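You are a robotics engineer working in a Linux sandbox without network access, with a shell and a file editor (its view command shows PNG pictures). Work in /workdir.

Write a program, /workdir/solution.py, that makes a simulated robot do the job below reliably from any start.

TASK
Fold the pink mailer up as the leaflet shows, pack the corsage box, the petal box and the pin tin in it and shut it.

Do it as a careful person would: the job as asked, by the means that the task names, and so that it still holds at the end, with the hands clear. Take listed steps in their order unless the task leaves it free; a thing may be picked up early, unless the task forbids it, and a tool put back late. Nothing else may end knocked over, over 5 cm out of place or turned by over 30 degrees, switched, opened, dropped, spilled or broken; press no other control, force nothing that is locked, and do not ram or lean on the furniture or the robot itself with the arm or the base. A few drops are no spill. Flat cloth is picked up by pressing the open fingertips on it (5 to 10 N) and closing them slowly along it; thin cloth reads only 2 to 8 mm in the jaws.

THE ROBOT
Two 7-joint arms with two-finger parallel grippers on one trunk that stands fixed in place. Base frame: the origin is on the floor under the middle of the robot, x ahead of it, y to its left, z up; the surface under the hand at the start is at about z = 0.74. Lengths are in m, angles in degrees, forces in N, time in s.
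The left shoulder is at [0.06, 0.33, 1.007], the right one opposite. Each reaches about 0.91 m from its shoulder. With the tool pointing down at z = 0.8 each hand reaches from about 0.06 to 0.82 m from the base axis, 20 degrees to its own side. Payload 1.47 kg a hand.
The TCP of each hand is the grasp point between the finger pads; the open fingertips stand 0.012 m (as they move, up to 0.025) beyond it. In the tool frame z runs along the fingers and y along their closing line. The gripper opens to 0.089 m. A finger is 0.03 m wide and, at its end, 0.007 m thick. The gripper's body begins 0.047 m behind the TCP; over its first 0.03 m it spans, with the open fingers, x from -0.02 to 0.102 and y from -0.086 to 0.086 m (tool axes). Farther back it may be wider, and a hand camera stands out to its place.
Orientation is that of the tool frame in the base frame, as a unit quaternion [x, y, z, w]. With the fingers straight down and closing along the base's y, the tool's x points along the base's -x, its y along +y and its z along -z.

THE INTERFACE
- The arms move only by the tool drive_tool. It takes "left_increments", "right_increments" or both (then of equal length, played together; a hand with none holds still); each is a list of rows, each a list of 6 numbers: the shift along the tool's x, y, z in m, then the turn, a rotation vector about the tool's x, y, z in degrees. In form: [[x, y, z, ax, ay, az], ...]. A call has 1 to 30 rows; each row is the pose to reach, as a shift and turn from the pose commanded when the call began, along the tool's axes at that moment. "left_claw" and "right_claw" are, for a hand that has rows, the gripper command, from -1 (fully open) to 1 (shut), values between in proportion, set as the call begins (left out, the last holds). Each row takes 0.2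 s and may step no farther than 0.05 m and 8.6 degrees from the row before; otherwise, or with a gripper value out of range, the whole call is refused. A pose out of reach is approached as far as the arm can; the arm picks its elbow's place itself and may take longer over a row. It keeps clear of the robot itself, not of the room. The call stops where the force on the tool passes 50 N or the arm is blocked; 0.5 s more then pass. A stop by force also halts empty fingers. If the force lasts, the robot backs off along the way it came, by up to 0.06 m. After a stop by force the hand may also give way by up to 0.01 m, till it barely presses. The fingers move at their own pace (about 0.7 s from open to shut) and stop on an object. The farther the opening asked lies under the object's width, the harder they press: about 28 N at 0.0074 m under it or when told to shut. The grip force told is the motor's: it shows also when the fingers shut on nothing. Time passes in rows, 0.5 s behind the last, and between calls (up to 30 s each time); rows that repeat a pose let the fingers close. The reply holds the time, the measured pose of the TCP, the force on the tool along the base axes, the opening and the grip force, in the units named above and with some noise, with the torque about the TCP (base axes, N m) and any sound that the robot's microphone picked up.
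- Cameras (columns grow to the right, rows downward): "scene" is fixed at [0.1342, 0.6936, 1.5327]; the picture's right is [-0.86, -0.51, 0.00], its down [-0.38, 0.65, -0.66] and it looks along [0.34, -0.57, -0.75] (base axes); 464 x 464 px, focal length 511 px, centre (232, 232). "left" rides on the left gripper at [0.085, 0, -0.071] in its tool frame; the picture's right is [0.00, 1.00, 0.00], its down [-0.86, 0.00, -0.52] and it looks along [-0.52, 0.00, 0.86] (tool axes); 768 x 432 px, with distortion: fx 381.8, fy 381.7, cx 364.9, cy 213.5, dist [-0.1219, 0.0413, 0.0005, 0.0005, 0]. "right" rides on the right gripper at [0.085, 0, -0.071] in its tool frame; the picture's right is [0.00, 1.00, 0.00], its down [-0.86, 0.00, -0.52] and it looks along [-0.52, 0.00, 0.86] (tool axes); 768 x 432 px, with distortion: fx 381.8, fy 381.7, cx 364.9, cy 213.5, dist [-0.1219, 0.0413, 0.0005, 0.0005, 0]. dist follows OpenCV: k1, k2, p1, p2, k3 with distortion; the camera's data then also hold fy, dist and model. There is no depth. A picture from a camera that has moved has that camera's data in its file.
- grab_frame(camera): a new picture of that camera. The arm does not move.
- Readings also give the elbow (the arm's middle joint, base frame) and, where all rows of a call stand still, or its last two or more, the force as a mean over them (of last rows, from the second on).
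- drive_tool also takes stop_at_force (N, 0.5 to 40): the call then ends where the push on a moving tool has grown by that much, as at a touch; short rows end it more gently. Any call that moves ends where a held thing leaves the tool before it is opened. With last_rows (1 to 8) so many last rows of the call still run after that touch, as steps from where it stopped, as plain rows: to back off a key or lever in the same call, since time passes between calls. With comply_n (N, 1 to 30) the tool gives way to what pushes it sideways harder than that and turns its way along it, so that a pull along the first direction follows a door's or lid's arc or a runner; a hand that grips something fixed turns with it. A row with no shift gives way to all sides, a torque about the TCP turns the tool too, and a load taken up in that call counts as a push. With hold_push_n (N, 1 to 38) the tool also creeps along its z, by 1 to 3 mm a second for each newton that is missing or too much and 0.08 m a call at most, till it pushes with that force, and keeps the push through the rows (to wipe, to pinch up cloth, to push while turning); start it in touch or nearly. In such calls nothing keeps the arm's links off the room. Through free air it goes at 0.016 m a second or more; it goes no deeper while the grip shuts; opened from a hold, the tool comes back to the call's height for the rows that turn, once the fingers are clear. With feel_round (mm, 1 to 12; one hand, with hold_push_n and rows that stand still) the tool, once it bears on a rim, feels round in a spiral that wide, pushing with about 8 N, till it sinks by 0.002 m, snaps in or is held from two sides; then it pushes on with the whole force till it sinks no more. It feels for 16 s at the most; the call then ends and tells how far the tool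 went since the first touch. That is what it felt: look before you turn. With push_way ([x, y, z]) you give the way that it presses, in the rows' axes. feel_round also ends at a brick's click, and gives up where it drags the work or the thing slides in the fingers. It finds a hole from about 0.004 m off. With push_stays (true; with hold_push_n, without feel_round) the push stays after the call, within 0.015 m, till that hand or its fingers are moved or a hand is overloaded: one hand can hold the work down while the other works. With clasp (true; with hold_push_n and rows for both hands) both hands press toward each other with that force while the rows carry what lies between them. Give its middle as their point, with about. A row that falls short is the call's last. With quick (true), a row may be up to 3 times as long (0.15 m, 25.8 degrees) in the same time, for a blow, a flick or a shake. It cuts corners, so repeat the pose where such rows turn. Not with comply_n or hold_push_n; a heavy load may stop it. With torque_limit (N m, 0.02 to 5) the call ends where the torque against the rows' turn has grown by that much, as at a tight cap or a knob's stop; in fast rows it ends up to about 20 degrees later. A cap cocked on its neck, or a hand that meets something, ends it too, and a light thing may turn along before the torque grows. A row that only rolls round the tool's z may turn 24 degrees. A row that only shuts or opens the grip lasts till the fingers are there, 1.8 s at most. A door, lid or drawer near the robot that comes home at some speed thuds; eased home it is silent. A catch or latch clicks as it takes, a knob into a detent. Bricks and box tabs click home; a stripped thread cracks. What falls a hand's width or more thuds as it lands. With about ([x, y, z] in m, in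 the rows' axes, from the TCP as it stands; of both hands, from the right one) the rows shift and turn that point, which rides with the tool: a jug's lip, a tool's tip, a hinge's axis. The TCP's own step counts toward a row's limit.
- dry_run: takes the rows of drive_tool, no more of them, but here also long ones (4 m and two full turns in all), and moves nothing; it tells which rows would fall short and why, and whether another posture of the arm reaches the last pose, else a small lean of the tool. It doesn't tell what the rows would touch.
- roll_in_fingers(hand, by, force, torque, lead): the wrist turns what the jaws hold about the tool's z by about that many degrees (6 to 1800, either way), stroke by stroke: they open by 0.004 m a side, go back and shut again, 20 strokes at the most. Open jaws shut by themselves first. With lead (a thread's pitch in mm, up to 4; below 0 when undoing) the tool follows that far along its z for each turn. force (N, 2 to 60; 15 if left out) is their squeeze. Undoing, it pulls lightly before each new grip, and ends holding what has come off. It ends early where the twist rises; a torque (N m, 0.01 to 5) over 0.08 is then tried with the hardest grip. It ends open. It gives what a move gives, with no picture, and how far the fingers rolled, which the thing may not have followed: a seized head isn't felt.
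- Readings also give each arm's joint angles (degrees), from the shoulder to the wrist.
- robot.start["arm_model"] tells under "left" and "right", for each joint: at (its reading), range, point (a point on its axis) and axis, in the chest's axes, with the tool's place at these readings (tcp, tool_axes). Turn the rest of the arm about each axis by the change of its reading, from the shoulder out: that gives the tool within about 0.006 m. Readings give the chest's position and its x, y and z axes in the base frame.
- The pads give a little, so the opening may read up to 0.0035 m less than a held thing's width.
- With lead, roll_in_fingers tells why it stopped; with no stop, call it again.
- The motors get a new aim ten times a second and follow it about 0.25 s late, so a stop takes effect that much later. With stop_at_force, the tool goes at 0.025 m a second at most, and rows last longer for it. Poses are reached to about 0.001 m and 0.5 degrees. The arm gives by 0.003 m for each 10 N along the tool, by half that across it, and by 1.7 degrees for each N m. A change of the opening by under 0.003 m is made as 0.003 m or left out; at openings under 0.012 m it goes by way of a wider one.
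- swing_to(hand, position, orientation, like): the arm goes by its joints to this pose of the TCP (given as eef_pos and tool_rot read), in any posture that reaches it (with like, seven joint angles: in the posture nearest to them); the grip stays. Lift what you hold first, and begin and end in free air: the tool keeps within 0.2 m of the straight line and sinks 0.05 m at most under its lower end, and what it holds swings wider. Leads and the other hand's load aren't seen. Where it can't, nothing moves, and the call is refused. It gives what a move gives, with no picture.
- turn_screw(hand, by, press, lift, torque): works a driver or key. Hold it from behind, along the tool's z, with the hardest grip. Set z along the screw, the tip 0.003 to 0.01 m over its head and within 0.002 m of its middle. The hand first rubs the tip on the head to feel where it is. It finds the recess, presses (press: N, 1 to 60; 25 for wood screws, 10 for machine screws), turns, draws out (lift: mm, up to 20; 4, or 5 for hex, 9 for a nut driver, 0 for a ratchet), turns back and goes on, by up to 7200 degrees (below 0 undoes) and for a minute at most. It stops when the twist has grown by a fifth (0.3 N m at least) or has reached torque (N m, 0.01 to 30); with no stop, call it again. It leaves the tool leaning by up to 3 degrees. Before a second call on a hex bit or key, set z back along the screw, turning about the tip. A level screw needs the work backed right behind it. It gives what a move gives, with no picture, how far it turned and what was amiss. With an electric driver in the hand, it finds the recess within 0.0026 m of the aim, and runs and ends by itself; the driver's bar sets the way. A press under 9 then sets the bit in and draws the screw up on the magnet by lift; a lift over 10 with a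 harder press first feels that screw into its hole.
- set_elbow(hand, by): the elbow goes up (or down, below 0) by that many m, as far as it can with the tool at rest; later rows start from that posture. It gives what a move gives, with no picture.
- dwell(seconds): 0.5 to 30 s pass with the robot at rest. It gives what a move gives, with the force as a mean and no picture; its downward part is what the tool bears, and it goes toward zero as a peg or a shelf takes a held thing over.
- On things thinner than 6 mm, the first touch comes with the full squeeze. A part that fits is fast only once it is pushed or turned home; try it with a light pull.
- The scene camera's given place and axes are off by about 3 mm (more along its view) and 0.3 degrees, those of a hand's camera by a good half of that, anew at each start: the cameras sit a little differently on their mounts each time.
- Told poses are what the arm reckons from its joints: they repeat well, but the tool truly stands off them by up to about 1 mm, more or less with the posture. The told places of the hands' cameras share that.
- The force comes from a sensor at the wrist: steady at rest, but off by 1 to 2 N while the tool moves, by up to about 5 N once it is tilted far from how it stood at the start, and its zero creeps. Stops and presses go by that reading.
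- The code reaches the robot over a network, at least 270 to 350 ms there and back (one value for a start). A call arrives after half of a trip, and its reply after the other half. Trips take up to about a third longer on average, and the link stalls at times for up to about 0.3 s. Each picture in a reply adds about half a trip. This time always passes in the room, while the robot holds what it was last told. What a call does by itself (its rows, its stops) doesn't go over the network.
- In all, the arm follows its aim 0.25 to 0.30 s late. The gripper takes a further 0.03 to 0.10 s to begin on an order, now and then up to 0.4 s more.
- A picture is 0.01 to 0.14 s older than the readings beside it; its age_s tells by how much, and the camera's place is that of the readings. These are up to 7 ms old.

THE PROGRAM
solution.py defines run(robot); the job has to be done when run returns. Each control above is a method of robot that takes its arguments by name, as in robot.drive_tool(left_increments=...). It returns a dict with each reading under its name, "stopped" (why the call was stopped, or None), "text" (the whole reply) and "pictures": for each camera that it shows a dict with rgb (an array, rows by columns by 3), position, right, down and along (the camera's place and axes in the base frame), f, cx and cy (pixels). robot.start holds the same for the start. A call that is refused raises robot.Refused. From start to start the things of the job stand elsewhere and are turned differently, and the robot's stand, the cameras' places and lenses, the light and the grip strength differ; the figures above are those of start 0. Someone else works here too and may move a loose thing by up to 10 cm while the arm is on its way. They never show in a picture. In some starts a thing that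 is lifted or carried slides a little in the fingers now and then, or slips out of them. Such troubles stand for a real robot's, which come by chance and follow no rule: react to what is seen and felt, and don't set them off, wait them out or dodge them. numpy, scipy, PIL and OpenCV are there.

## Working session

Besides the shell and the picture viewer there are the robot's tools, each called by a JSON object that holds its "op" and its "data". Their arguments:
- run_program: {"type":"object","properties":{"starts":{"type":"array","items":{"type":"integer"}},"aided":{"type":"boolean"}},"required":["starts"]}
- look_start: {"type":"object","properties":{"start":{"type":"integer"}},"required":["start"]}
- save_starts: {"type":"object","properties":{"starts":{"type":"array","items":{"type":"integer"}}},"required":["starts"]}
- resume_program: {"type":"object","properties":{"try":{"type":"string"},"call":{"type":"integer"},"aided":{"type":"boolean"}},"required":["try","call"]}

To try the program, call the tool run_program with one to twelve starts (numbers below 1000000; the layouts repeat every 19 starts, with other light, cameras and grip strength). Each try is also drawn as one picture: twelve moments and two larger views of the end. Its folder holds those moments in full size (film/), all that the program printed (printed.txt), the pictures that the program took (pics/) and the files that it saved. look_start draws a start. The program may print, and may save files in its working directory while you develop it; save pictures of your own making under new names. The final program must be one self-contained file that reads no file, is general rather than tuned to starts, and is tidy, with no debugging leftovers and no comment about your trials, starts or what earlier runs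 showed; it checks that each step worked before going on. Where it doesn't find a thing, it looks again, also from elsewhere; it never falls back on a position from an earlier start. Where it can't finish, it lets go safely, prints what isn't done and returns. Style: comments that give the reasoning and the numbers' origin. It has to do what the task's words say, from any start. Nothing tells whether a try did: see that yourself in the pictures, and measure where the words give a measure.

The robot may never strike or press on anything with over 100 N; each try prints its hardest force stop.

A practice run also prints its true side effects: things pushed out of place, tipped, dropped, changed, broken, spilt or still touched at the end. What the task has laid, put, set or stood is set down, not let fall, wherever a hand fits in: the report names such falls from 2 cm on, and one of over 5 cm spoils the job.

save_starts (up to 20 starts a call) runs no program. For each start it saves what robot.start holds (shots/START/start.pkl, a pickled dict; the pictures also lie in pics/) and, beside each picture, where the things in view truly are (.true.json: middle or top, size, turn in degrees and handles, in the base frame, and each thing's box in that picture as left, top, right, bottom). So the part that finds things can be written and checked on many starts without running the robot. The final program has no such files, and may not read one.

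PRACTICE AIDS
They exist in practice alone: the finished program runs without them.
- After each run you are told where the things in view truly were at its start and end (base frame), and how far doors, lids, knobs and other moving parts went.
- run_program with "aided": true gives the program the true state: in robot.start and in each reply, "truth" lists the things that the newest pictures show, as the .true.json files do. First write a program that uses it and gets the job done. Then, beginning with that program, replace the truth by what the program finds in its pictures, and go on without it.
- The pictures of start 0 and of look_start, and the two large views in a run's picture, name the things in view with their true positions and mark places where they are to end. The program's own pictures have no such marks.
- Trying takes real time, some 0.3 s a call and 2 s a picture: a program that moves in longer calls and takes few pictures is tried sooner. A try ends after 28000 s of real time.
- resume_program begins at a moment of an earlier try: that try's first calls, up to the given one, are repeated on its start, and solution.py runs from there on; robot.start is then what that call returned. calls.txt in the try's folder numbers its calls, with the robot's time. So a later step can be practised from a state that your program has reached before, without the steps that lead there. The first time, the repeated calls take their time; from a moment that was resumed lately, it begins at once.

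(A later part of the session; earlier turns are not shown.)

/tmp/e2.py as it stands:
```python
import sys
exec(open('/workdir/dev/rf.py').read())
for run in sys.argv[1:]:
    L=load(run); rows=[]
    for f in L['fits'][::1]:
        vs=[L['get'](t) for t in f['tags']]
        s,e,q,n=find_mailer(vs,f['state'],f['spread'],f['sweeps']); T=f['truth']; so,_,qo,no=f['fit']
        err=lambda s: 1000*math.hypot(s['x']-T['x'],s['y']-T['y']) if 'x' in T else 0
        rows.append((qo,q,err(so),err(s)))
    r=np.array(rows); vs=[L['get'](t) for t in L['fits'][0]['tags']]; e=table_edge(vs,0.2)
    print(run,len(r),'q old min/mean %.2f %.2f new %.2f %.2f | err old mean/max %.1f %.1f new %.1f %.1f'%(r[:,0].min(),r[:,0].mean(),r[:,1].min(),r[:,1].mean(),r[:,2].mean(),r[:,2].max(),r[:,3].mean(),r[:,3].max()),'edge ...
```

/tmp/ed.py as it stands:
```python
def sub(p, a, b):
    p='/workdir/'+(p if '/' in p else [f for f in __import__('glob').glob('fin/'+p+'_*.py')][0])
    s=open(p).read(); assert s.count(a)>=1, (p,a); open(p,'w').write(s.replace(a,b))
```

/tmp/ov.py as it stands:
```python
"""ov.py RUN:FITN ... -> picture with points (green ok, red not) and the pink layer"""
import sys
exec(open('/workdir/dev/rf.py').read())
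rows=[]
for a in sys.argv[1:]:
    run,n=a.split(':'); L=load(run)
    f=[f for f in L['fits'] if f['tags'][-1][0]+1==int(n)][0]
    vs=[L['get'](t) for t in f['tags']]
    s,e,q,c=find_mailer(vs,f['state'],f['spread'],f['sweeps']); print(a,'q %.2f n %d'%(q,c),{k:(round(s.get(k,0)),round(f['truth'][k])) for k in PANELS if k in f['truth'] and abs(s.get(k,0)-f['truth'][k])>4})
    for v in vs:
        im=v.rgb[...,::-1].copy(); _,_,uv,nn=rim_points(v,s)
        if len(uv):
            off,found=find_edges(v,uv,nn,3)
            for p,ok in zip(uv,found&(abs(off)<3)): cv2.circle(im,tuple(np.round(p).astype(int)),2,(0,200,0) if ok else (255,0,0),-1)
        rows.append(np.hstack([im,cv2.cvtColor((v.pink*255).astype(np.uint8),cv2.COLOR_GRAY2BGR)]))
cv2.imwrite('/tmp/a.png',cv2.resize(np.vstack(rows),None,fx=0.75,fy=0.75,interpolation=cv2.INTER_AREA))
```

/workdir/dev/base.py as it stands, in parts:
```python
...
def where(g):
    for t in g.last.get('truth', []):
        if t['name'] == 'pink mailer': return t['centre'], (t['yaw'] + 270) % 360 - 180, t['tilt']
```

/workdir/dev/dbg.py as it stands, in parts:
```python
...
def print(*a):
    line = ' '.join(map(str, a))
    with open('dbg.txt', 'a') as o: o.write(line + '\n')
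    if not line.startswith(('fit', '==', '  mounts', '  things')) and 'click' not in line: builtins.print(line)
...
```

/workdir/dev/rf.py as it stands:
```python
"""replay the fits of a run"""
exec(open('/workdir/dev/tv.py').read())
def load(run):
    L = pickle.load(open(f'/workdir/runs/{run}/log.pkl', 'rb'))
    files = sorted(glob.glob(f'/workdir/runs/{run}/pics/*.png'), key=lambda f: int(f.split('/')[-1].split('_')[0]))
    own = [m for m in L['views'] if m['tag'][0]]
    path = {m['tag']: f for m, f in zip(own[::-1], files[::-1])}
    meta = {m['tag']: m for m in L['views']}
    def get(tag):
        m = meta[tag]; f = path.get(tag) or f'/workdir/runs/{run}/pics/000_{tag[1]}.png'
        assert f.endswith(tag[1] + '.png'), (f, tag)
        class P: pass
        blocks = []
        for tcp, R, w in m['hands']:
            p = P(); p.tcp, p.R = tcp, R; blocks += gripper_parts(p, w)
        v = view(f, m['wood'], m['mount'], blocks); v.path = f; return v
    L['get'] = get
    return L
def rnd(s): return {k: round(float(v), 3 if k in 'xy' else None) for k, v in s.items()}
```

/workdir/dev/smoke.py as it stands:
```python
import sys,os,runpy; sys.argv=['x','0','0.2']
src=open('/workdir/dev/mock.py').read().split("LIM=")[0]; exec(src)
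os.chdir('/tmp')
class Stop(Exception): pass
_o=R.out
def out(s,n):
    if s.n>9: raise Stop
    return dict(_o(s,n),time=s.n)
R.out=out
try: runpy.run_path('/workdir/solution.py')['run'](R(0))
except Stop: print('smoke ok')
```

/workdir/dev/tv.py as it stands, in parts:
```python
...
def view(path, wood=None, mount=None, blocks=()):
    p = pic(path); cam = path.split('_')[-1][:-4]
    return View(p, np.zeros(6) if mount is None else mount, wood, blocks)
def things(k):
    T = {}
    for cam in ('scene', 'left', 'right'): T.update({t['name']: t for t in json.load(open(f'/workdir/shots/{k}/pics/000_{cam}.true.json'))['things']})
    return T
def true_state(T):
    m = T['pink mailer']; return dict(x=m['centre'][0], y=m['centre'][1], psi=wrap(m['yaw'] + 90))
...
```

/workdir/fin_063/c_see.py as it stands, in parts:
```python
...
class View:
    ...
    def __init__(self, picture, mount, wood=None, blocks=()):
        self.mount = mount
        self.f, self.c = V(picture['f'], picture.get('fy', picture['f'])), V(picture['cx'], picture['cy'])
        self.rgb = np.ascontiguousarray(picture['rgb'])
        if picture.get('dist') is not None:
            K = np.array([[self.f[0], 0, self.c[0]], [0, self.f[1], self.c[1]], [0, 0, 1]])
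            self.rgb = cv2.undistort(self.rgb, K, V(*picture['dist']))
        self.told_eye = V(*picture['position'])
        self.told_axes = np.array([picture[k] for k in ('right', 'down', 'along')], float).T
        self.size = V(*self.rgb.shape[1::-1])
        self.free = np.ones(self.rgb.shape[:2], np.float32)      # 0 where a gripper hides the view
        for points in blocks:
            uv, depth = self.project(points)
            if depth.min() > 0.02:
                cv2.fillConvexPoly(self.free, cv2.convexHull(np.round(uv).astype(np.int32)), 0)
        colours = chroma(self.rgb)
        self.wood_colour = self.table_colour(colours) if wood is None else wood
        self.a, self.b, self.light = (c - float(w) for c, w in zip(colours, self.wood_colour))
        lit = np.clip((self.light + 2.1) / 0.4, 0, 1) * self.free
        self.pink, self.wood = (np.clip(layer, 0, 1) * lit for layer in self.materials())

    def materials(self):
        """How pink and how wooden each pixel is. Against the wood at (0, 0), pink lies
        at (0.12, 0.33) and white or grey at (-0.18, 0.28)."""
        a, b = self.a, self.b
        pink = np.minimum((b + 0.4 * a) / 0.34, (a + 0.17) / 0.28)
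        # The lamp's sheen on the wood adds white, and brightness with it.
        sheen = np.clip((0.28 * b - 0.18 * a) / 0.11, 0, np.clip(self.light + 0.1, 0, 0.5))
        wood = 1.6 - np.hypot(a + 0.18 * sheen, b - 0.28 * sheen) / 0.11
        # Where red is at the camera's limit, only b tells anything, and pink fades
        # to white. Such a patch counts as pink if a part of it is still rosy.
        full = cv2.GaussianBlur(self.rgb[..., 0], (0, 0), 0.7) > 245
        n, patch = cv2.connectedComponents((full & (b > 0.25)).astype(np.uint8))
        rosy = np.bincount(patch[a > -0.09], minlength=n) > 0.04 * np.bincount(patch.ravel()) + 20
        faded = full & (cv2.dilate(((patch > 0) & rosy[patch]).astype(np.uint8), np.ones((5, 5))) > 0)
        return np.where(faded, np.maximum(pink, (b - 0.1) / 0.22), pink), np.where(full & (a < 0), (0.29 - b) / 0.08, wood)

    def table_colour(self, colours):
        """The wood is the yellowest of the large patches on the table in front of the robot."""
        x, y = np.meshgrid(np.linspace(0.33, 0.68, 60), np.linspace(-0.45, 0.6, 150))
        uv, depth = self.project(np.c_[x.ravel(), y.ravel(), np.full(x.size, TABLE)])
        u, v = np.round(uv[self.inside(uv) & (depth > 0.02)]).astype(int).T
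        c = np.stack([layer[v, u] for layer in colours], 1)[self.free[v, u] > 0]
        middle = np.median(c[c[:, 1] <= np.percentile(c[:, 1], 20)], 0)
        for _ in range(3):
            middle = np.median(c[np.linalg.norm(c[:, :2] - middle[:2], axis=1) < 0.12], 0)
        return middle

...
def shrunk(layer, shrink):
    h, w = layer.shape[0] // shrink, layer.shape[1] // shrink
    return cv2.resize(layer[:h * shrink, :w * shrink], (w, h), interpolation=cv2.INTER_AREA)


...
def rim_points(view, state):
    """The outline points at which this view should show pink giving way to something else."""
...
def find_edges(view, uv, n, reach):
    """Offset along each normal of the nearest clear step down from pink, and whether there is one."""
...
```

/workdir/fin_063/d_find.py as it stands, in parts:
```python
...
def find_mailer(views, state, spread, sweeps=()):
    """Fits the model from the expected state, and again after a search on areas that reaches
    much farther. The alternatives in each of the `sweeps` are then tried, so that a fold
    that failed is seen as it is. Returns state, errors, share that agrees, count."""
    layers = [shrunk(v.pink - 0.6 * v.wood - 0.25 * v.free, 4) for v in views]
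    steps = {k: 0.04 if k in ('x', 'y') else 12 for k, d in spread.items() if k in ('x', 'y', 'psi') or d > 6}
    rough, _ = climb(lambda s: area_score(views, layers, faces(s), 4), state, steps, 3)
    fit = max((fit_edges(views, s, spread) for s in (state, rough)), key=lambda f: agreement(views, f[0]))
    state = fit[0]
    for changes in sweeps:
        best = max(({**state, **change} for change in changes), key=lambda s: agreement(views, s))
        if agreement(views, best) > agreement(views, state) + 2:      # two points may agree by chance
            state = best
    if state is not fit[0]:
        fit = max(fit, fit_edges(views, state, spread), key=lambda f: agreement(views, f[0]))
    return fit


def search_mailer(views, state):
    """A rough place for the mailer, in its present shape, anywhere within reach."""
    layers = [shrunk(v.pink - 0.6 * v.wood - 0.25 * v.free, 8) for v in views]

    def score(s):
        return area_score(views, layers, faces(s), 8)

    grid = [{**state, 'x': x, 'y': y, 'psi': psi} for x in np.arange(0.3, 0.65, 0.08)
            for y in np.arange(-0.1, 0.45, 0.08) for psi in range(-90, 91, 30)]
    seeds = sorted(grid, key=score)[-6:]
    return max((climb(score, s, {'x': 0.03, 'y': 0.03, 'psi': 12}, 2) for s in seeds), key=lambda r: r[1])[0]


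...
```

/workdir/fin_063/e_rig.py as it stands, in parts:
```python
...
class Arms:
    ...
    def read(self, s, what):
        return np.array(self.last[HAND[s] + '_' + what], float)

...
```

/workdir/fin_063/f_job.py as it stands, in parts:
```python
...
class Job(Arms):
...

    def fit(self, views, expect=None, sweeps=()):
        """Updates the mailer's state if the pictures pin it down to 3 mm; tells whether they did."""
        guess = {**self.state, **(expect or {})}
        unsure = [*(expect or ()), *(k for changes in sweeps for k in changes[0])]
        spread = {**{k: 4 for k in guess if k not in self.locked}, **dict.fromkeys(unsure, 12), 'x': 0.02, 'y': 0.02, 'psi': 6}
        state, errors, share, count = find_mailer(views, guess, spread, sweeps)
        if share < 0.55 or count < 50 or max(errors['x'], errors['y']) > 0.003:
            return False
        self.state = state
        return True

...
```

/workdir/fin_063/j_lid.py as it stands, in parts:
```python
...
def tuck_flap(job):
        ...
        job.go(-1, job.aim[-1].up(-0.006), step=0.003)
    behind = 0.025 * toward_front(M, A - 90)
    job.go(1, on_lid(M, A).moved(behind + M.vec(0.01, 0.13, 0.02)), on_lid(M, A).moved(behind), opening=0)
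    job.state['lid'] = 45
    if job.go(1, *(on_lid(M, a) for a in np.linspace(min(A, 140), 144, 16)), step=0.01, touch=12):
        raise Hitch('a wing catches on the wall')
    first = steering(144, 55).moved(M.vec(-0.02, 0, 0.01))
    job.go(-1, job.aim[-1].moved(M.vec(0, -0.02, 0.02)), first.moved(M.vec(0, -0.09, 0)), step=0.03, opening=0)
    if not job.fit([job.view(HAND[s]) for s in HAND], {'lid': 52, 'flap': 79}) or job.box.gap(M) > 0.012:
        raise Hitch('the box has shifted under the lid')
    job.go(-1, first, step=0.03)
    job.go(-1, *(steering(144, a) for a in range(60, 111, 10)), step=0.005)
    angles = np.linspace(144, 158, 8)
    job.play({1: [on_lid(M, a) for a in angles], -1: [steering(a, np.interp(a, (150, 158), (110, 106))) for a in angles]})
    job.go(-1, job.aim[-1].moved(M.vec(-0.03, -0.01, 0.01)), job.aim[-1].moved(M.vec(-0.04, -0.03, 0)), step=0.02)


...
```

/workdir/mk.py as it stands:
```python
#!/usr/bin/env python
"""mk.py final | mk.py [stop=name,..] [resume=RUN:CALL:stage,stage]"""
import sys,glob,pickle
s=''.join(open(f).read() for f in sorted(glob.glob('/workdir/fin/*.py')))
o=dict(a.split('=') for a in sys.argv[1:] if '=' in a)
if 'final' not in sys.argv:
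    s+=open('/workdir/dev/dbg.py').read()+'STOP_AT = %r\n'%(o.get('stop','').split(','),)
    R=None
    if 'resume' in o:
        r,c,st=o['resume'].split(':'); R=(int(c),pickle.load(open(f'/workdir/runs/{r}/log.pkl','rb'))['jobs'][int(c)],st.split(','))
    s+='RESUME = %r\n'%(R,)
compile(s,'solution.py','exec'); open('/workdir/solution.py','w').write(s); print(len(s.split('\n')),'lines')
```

View /tmp/a.png

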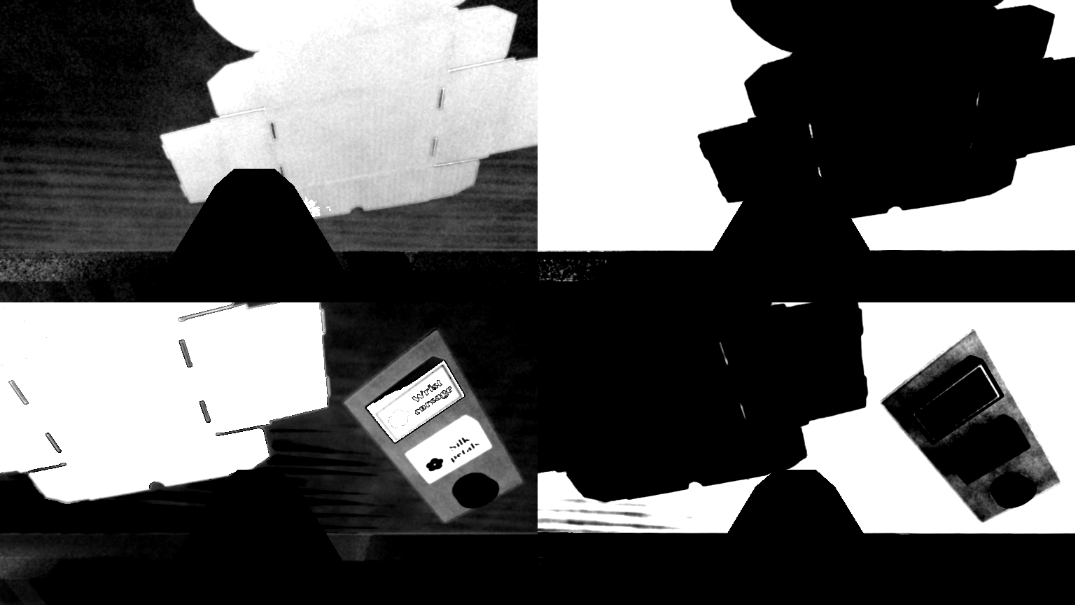

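```bash
cd /workdir && sed -i "s/f\['tags'\]\[-1\]\[0\]+1==int(n)/f['tags'][-1][0]==int(n)/" /tmp/ov.py && python /tmp/ov.py 063_start14:18 063_start14:424
```

```text
063_start14:18 q 0.31 n 111 {}
063_start14:424 q 0.55 n 249 {'L wing': (85, 89)}
```

View /tmp/a.png

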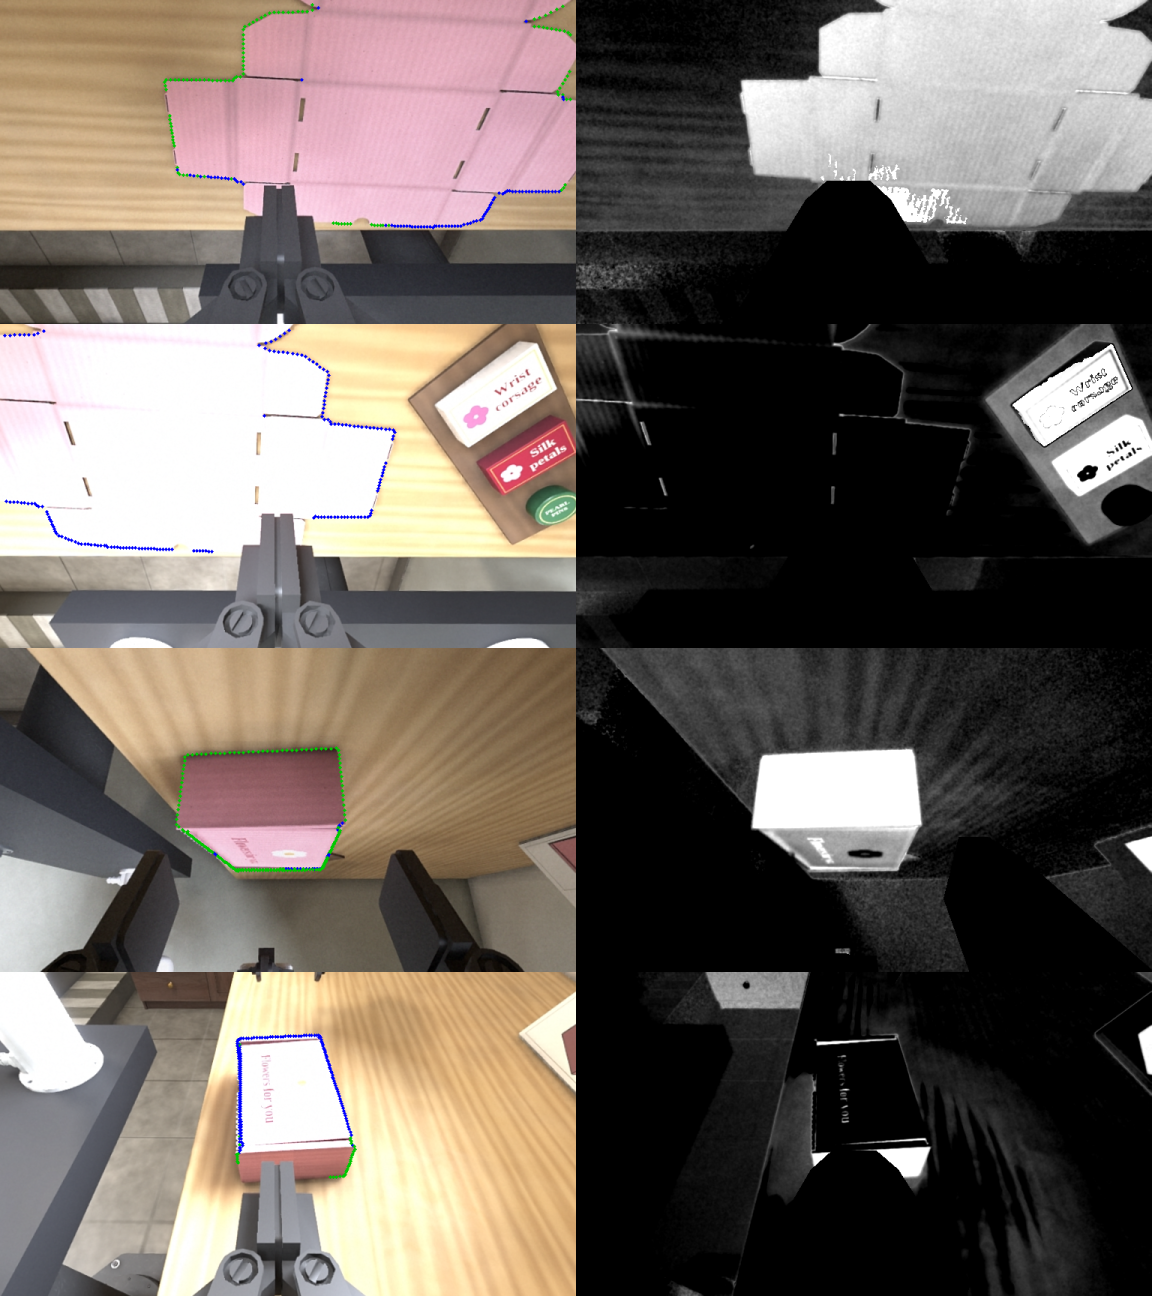

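```bash
cd /workdir && python - <<'E'
s=open('fin/c_see.py').read()
i=s.index("        a, b = self.a, self.b\n"); j=s.index("    def table_colour")
s=s[:i]+'''        a, b = self.a, self.b
        pink = np.minimum.reduce([(b + 0.4 * a) / 0.34, (a + 0.17) / 0.28, (a + 0.64 * b) / 0.33])
        # The lamp's sheen on the wood adds white, and brightness with it.
        sheen = np.clip((0.28 * b - 0.18 * a) / 0.11, 0, np.clip(self.light + 0.1, 0, 0.5))
        wood = 1.6 - np.hypot(a + 0.18 * sheen, b - 0.28 * sheen) / 0.11
        # Where red is at the camera's limit, only b tells anything. In a picture
        # so bright that much of the wood is at that limit, pink fades to white.
        full = cv2.GaussianBlur(self.rgb[..., 0], (0, 0), 0.7) > 245
        if (full & (b < 0.2)).mean() > 0.02:
            pink = np.where(full, np.maximum(pink, np.minimum((b - 0.14) / 0.24, 0.75)), pink)
        return pink, np.where(full & (a < 0), (0.29 - b) / 0.08, wood)

'''+s[j:]
open('fin/c_see.py','w').write(s)
E
python /tmp/ov.py 063_start14:18 063_start14:424 063_start14:370; (python /tmp/e2.py 063_start14 059_start5 062_start10 > /tmp/o1 2>&1 &  python /tmp/e2.py 058_start17 059_start6 063_start11 > /tmp/o2 2>&1; wait); cut -c1-130 /tmp/o1 /tmp/o2
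```

```text
063_start14:18 q 0.81 n 293 {}
063_start14:424 q 0.93 n 441 {'flap': (84, 88), 'L wing': (85, 89)}
063_start14:370 q 0.87 n 450 {}
063_start14 39 q old min/mean 0.31 0.85 new 0.68 0.89 | err old mean/max 2.4 4.9 new 2.4 4.9 edge (0.3152, -0.2) ['3117 0.2   ] 0.
059_start5 30 q old min/mean 0.80 0.94 new 0.73 0.94 | err old mean/max 1.2 2.8 new 1.2 2.9 edge (0.2592, -0.3) ['95 0.2   ] 0.2 e
062_start10 33 q old min/mean 0.85 0.93 new 0.85 0.93 | err old mean/max 1.2 2.2 new 1.2 2.2 edge (0.26, 0.2) ['93 0.2   ] 0.2 err
058_start17 29 q old min/mean 0.73 0.87 new 0.78 0.93 | err old mean/max 1.5 3.5 new 1.5 3.7 edge (0.2588, -0.4) ['86 0.2   ] 0.2 
059_start6 30 q old min/mean 0.79 0.90 new 0.78 0.90 | err old mean/max 1.6 3.0 new 1.6 3.0 edge (0.2582, -0.3) ['96 0.2   ] -0.0 
063_start11 37 q old min/mean 0.54 0.83 new 0.53 0.85 | err old mean/max 2.1 4.5 new 2.1 5.9 edge (0.2588, -0.2) ['26 0.2   ] -0.5
```

View /tmp/a.png

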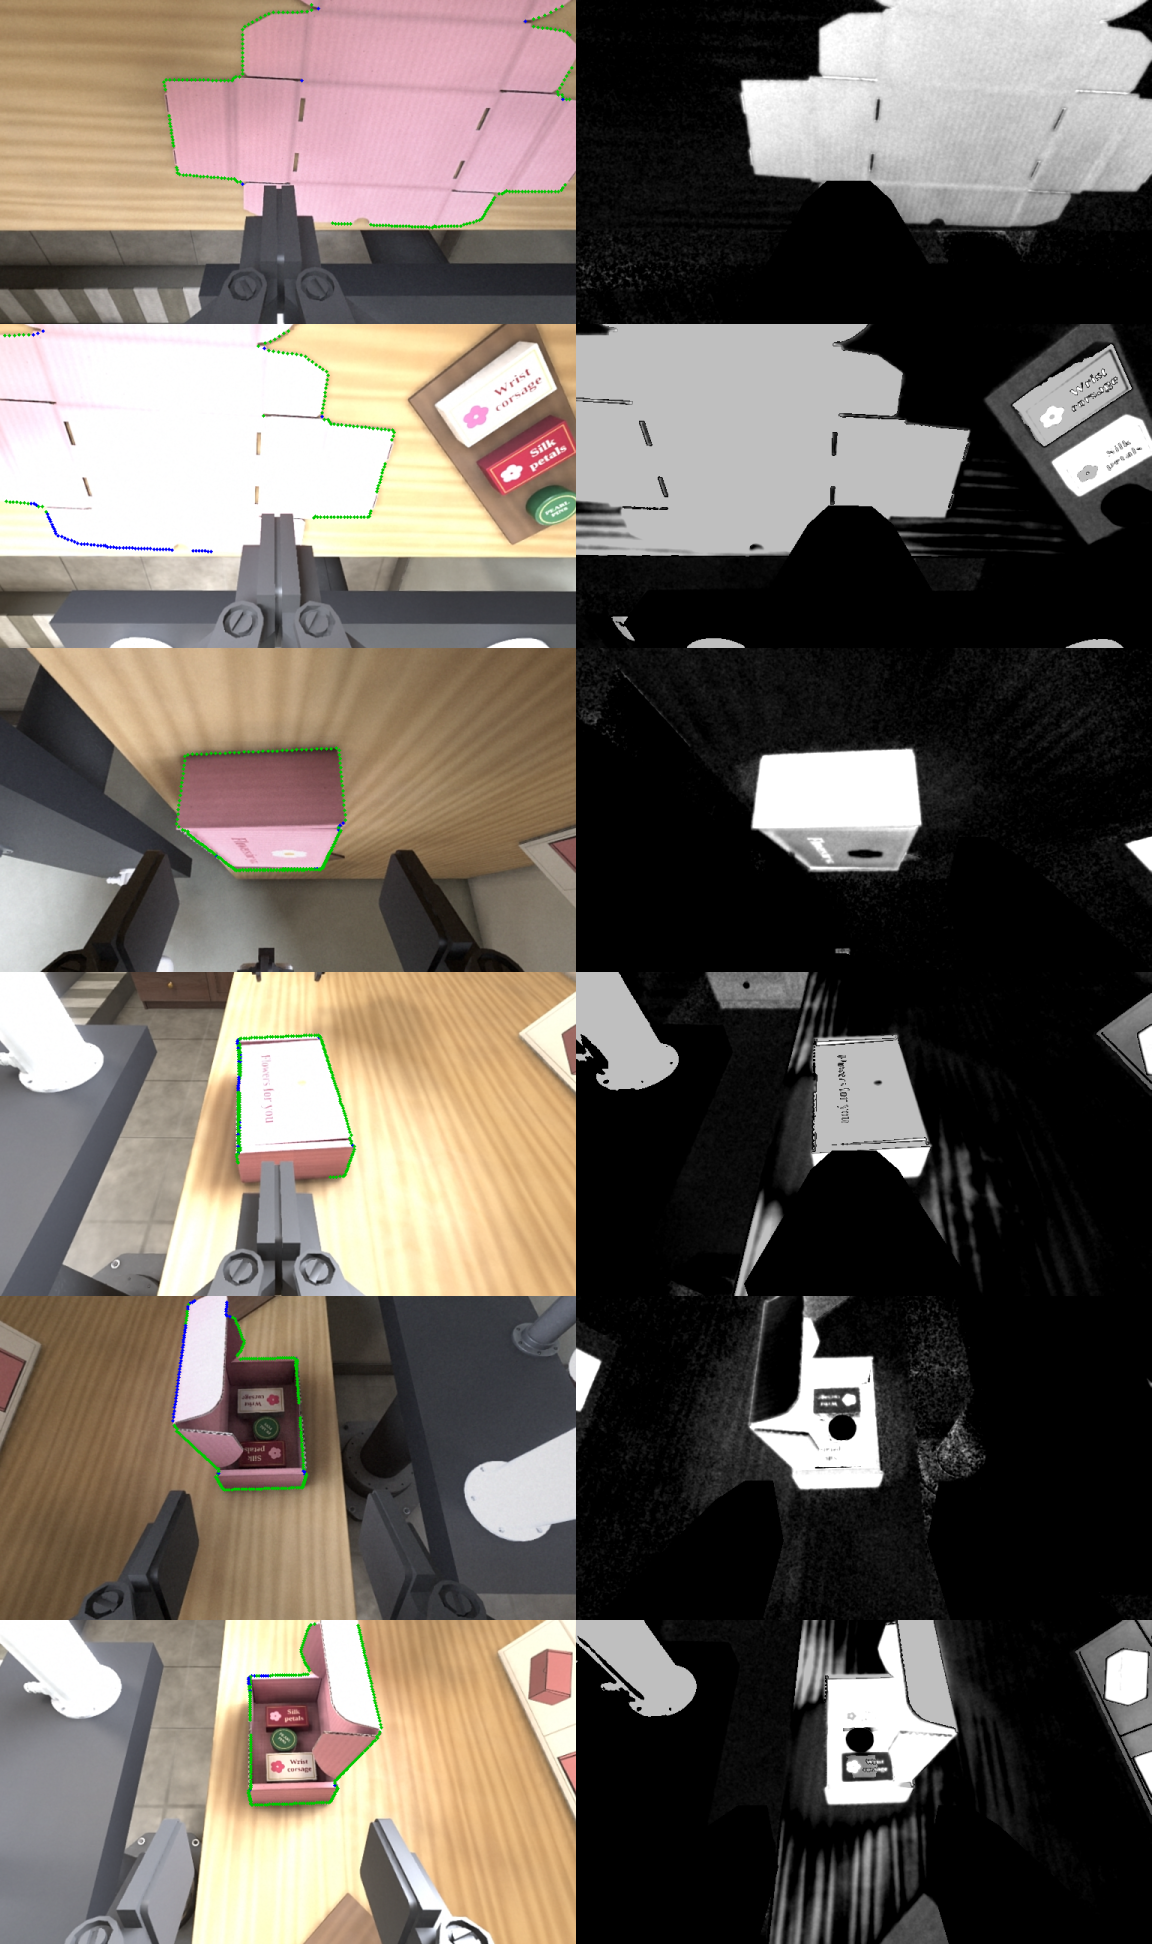

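```bash
cd /workdir && python - <<'E'
exec(open('/tmp/ed.py').read())
s=open('fin/c_see.py').read()
i=s.index("        lit = np.clip((self.light + 2.1)"); j=s.index("    def table_colour")
s=s[:i]+'''        self.pink, self.wood, self.card = self.materials()

    def materials(self):
        """How pink and how wooden each pixel is, and a score for its being of the mailer.
        Against the wood at (0, 0), pink lies at (0.12, 0.33) and white or grey at (-0.18, 0.28)."""
        a, b = self.a, self.b
        pink = np.minimum.reduce([(b + 0.4 * a) / 0.34, (a + 0.17) / 0.28, (a + 0.64 * b) / 0.33])
        # The lamp's sheen on the wood adds white, and brightness with it.
        sheen = np.clip((0.28 * b - 0.18 * a) / 0.11, 0, np.clip(self.light + 0.1, 0, 0.5))
        wood = 1.6 - np.hypot(a + 0.18 * sheen, b - 0.28 * sheen) / 0.11
        # Where red is at the camera's limit, only b tells anything, and pink fades to white.
        full = cv2.GaussianBlur(self.rgb[..., 0], (0, 0), 0.7) > 245
        faded = np.where(full, np.maximum(pink, np.minimum((b - 0.14) / 0.24, 0.75)), pink)
        wood = np.where(full & (a < 0), (0.29 - b) / 0.08, wood)
        lit = np.clip((self.light + 2.1) / 0.4, 0, 1) * self.free
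        pink, faded, wood = (np.clip(layer, 0, 1) * lit for layer in (pink, faded, wood))
        # The robot is white too, so white speaks for the mailer only where even the wood is at that limit.
        glaring = (full & (b < 0.2)).mean() > 0.02
        return faded, wood, (faded if glaring else pink) - 0.6 * wood - 0.25 * self.free

'''+s[j:]
open('fin/c_see.py','w').write(s)
sub('d', "shrunk(v.pink - 0.6 * v.wood - 0.25 * v.free, 4)", "shrunk(v.card, 4)")
sub('d', "shrunk(v.pink - 0.6 * v.wood - 0.25 * v.free, 8)", "shrunk(v.card, 8)")
E
python /tmp/ov.py 059_start6:317 >&2; python /tmp/ov.py 063_start11:295 063_start11:380; t(){ awk -v a=$2 -v b=$3 '/^#/{n=substr($1,2)+0} n>=a&&n<=b' runs/$1/trace.txt | sed -E 's/\| [A-Za-z]+=[^|]*\| q.*//' | cut -c1-190; }; t 063_start11 267 320
```

```text
063_start11:295 q 0.53 n 174 {}
063_start11:380 q 0.62 n 186 {}
#267 t=552 pack:1547 | l [-20, 240, 210] F[0, 1, 0] w30.0 | r [60, -508, 32] F[0, 0, 0] w65.2 
#268 t=554 pack:1548 | l [-20, 240, 210] F[0, 1, 0] w30.0 | r [61, -508, 32] F[0, 0, 2] w44.8 
#269 t=557 pack:1561 | l [-20, 239, 210] F[0, 1, 0] w30.0 | r [-31, -250, 153] F[0, 0, 0] w44.8 
#271 t=560 pack:1565 | l [-20, 239, 210] F[0, 1, 0] w30.0 | r [-17, -123, 142] F[0, 0, 0] w36.4 
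   >> stopped in row 5 (right hand): the held thing left the tool; the commanded pose is now the measured one
#272 t=562 clear:995 | l [-20, 240, 210] F[1, 1, 0] w42.0 | r [-17, -123, 142] F[0, 0, 0] w36.4 
#273 t=564 clear:999 | l [-20, 281, 259] F[0, 1, 0] w42.0 | r [-17, -123, 142] F[0, 0, 0] w36.4 
#274 t=565 clear:995 | l [-20, 280, 259] F[0, 1, 0] w42.0 | r [-17, -123, 142] F[0, 0, 0] w48.8 
#275 t=568 clear:999 | l [-20, 280, 259] F[1, 1, 0] w42.0 | r [-17, -122, 240] F[0, 1, 0] w48.4 
#279 t=571 swing_over:837 | l [-19, 281, 259] F[0, 1, 0] w42.0 | r [-16, -122, 329] F[0, 0, -1] w48.4 
#280 t=574 swing:811 | l [-20, 280, 259] F[0, 1, 0] w42.0 | r [-17, -123, 330] F[0, 0, 0] w48.4 
#281 t=576 swing_over:839 | l [-20, 280, 259] F[1, 1, 0] w42.0 | r [-18, -123, 240] F[0, 1, 0] w48.4 
#282 t=578 relocate:934 | l [-17, 242, 240] F[0, 2, 0] w42.0 | r [-16, -238, 241] F[-1, 0, 0] w48.4 
#285 t=582 swing:811 | l [-16, 241, 210] F[0, 1, 0] w42.0 | r [-16, -239, 241] F[0, 0, 0] w48.4 
#286 t=586 hunt:1482 | l [-16, 241, 210] F[0, 1, 0] w42.0 | r [-33, -249, 194] F[0, 0, 0] w79.6 
#287 t=588 look_into_box:1471 | l [-16, 241, 210] F[1, 1, 0] w42.0 | r [-30, 2, 169] F[0, 1, 0] w79.6 
#290 t=593 hunt:1484 | l [-16, 241, 210] F[0, 1, 0] w42.0 | r [-34, -249, 194] F[0, 0, 0] w79.6 
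#291 t=596 travel:847 | l [-16, 241, 210] F[1, 1, 0] w42.0 | r [-24, -240, 209] F[0, 0, 0] w79.6 
#292 t=599 hold:949 | l [-63, 56, 182] F[1, 1, 0] w38.8 | r [-23, -239, 209] F[0, 0, -1] w79.6 
#293 t=601 swing:811 | l [-63, 56, 182] F[1, 1, 0] w38.8 | r [-23, -240, 209] F[0, 0, 0] w79.6 
#296 t=604 clear:995 | l [-63, 56, 182] F[1, 1, 0] w38.8 | r [-23, -240, 210] F[0, 0, 0] w84.8 
#297 t=606 clear:999 | l [-63, 56, 182] F[0, 1, 0] w38.8 | r [-23, -281, 259] F[0, 0, -1] w84.8 
#298 t=608 clear:995 | l [-63, 57, 181] F[0, 1, 0] w50.8 | r [-23, -281, 259] F[0, 0, -1] w84.8 
#299 t=610 clear:999 | l [-63, 85, 243] F[1, 1, 0] w50.8 | r [-23, -281, 259] F[0, 0, -1] w84.8 
#303 t=615 relocate:934 | l [-16, 238, 239] F[1, 1, 0] w50.8 | r [-16, -241, 241] F[0, 0, 0] w84.4 
#306 t=620 swing:811 | l [-17, 241, 210] F[1, 1, 0] w50.8 | r [-16, -241, 241] F[0, 0, 0] w84.4 
#307 t=621 swing:811 | l [-17, 241, 210] F[1, 1, 0] w50.8 | r [-23, -239, 210] F[0, 1, 0] w84.4 
#308 t=623 hold:949 | l [-61, 58, 182] F[1, 1, 0] w40.0 | r [-22, -239, 211] F[0, 0, -1] w84.4 
#311 t=626 hold:954 | l [-57, 60, 102] F[1, 1, 0] w40.0 | r [-22, -240, 211] F[0, 0, 0] w84.8 
#312 t=628 hold:955 | l [-57, 59, 52] F[1, 1, 0] w40.0 | r [-22, -240, 211] F[0, 0, 0] w84.8 
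#313 t=630 pinch:797 | l [-61, 58, 52] F[1, 1, 0] w3.2 | r [-16, -239, 211] F[0, 0, 0] w84.4 
#314 t=631 hold:958 | l [-61, 58, 52] F[1, 2, 0] w3.2 | r [-16, -239, 211] F[0, 0, 0] w84.4 
#315 t=633 drag:984 | l [-60, 58, 52] F[1, 1, 0] w2.8 | r [-20, -299, 211] F[0, 0, 0] w84.4 
#316 t=634 let_go:965 | l [-60, 58, 55] F[1, 1, -1] w2.8 | r [-20, -299, 211] F[0, 0, 0] w84.4 
#317 t=637 let_go:966 | l [-61, 58, 165] F[0, 1, 0] w30.0 | r [-20, -299, 211] F[0, 0, 0] w84.4 
#318 t=639 swing:811 | l [-19, 242, 210] F[1, 2, 0] w30.0 | r [-20, -299, 211] F[0, 0, 0] w84.4 059_start6:317 q 0.94 n 589 {'flap': (128, 78), 'L inner': (90, 86)}
```

View /tmp/a.png

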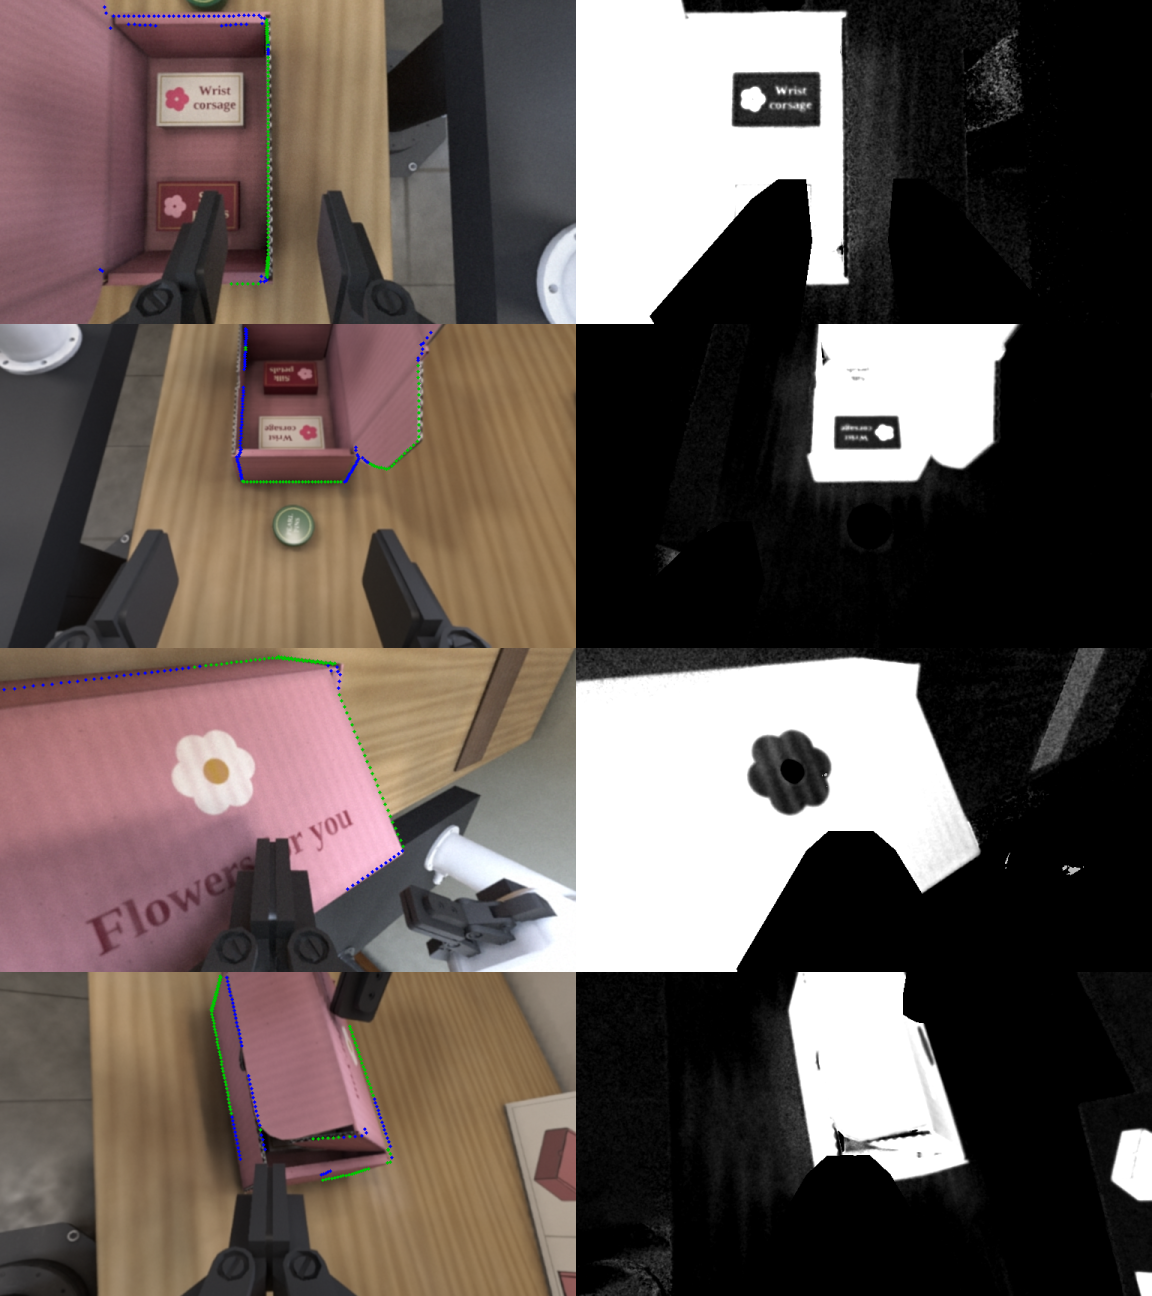

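```bash
cd /workdir && grep -h mounts runs/063_*/dbg.txt runs/059_*/dbg.txt | cut -c1-150; cat > /tmp/e3.py <<'E'
import sys
exec(open('/workdir/dev/rf.py').read())
from scipy.optimize import least_squares
for run in sys.argv[1:]:
    L=load(run)
    # residuals against the true state, per camera, over all fits after calibration
    for cam in ('left','right'):
        rows=[]
        for f in L['fits'][6:]:
            T=f['truth']
            if 'x' not in T: continue
            s={k:v for k,v in f['fit'][0].items()}
            for t in f['tags']:
                if t[1]!=cam: continue
                v=L['get'](t); _,_,uv,n=rim_points(v,s)
                if len(uv)<20: continue
                off,found=find_edges(v,uv,n,5)
                rows.append((np.median(off[found]),found.mean(),np.median(abs(off[found]-np.median(off[found])))))
        print(run,cam,'median offset %.1f px, found %.2f, scatter %.1f'%tuple(np.median(rows,0)))
E
python /tmp/e3.py 063_start11 063_start14 063_start12 059_start1 059_start6
```

```text
  mounts [ 0.8 -0.9  5.2  0.   0.   0.2] [ 1.1 -1.2 -1.9  0.1  0.1  0.5] edge [0.2626 0.2   ] -0.5 err [0.0002, 0.0013, -0.3579]
  mounts [-0.5  0.9  2.1  0.2  0.  -0.3] [ 0.7  1.9  0.8  0.  -0.  -0.1] edge [0.2104 0.2   ] 0.2 err [-0.0001, -0.0008, 0.0745]
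  mounts [-1.4  2.5 -0.9  0.1 -0.1 -0.1] [-1.9  1.   2.  -0.   0.1  0.1] edge [0.3117 0.2   ] 0.2 err [-0.0, -0.0006, -0.5677]
  mounts [-0.6  1.  -2.3 -0.1  0.1 -0.3] [ 1.3  0.9 -3.1  0.   0.1 -0.1] edge [0.3597 0.2   ] 0.2 err [-0.0003, -0.0013, 0.2552]
  mounts [-2.1 -0.4 -0.7 -0.1 -0.2 -0.1] [-0.5 -0.5  2.2 -0.3  0.1  0.1] edge [0.2104 0.2   ] -0.1 err [-0.0005, 0.0003, -0.3177]
  mounts [-0.2 -0.7  2.   0.  -0.   0. ] [ 2.3 -0.2  1.3 -0.1 -0.   0.2] edge [0.2119 0.2   ] -0.2 err [0.0012, 0.0006, 0.2381]
  mounts [-2.1 -0.5 -0.1 -0.1 -0.1  0.1] [-0.7  0.3 -2.7 -0.1  0.1 -0. ] edge [0.3591 0.2   ] 0.0 err [-0.0009, 0.0007, 0.5339]
  mounts [ 1.1 -0.7 -0.2 -0.   0.1 -0. ] [ 1.5 -1.3  0.4 -0.1  0.1 -0.2] edge [0.2595 0.2   ] 0.2 err [-0.0006, -0.0001, 0.6038]
  mounts [-1.1 -1.9 -1.  -0.2 -0.1 -0.1] [-1.6 -2.2 -1.1 -0.2  0.2 -0.3] edge [0.2596 0.2   ] -0.0 err [-0.0006, 0.0001, 0.5187]
  mounts [-1.1 -1.8 -0.9  0.1  0.2 -0.5] [ 0.5 -0.4  1.2  0.1  0.2 -0.2] edge [0.2116 0.2   ] 0.2 err [-0.0005, -0.0013, 0.4354]
063_start11 left median offset -0.2 px, found 0.97, scatter 1.0
063_start11 right median offset 0.1 px, found 0.97, scatter 0.8
063_start14 left median offset 0.0 px, found 0.98, scatter 0.5
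063_start14 right median offset -0.0 px, found 0.98, scatter 0.6
063_start12 left median offset 0.0 px, found 0.98, scatter 0.7
063_start12 right median offset -0.0 px, found 0.98, scatter 0.7
059_start1 left median offset 0.0 px, found 0.99, scatter 0.3
059_start1 right median offset 0.0 px, found 0.97, scatter 0.6
059_start6 left median offset 0.0 px, found 0.98, scatter 0.5
059_start6 right median offset -0.1 px, found 0.97, scatter 0.8
```

```bash
cd /workdir && python - <<'E'
exec(open('/tmp/ed.py').read())
sub('f', '''    def fit(self, views, expect=None, sweeps=()):
        """Updates the mailer's state if the pictures pin it down to 3 mm; tells whether they did."""''',
'''    def fit(self, views, expect=None, sweeps=(), least=0.5):
        """Updates the mailer's state if the pictures pin it down to 3 mm and
        confirm the `least` share of its outline; tells whether they did."""''')
sub('f', "if share < 0.55 or", "if share < least or")
sub('j', "{'lid': 52, 'flap': 79}) or", "{'lid': 52, 'flap': 79}, least=0.4) or")
E
python mk.py && python dev/smoke.py 2>&1 | tail -1; cat > /tmp/e4.py <<'E'
import sys
exec(open('/workdir/dev/tv.py').read())
for k in range(19):
    vs=[view(f'/workdir/shots/{k}/pics/000_{c}.png') for c in ('scene','left','right')]
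    s=search_mailer(vs,{}); T=true_state(things(k))
    print('%d: %.0f mm %.0f'%(k,1000*math.hypot(s['x']-T['x'],s['y']-T['y']),s['psi']-T['psi']),end=' | ')
E
python /tmp/e4.py
```

```text
1913 lines
Stopped: the blank or the table's edge was not found. Not done: finding the things, folding the mailer, packing, shutting the mailer.
0: 5 mm 1 | 1: 6 mm 0 | 2: 1 mm -1 | 3: 3 mm -1 | 4: 1 mm 1 | 5: 3 mm 2 | 6: 9 mm 0 | 7: 2 mm 0 | 8: 0 mm 1 | 9: 5 mm 0 | 10: 4 mm 1 | 11: 2 mm -1 | 12: 3 mm 1 | 13: 2 mm 1 | 14: 8 mm 0 | 15: 4 mm 1 | 16: 3 mm 1 | 17: 9 mm 1 | 18: 5 mm 1 | 
```

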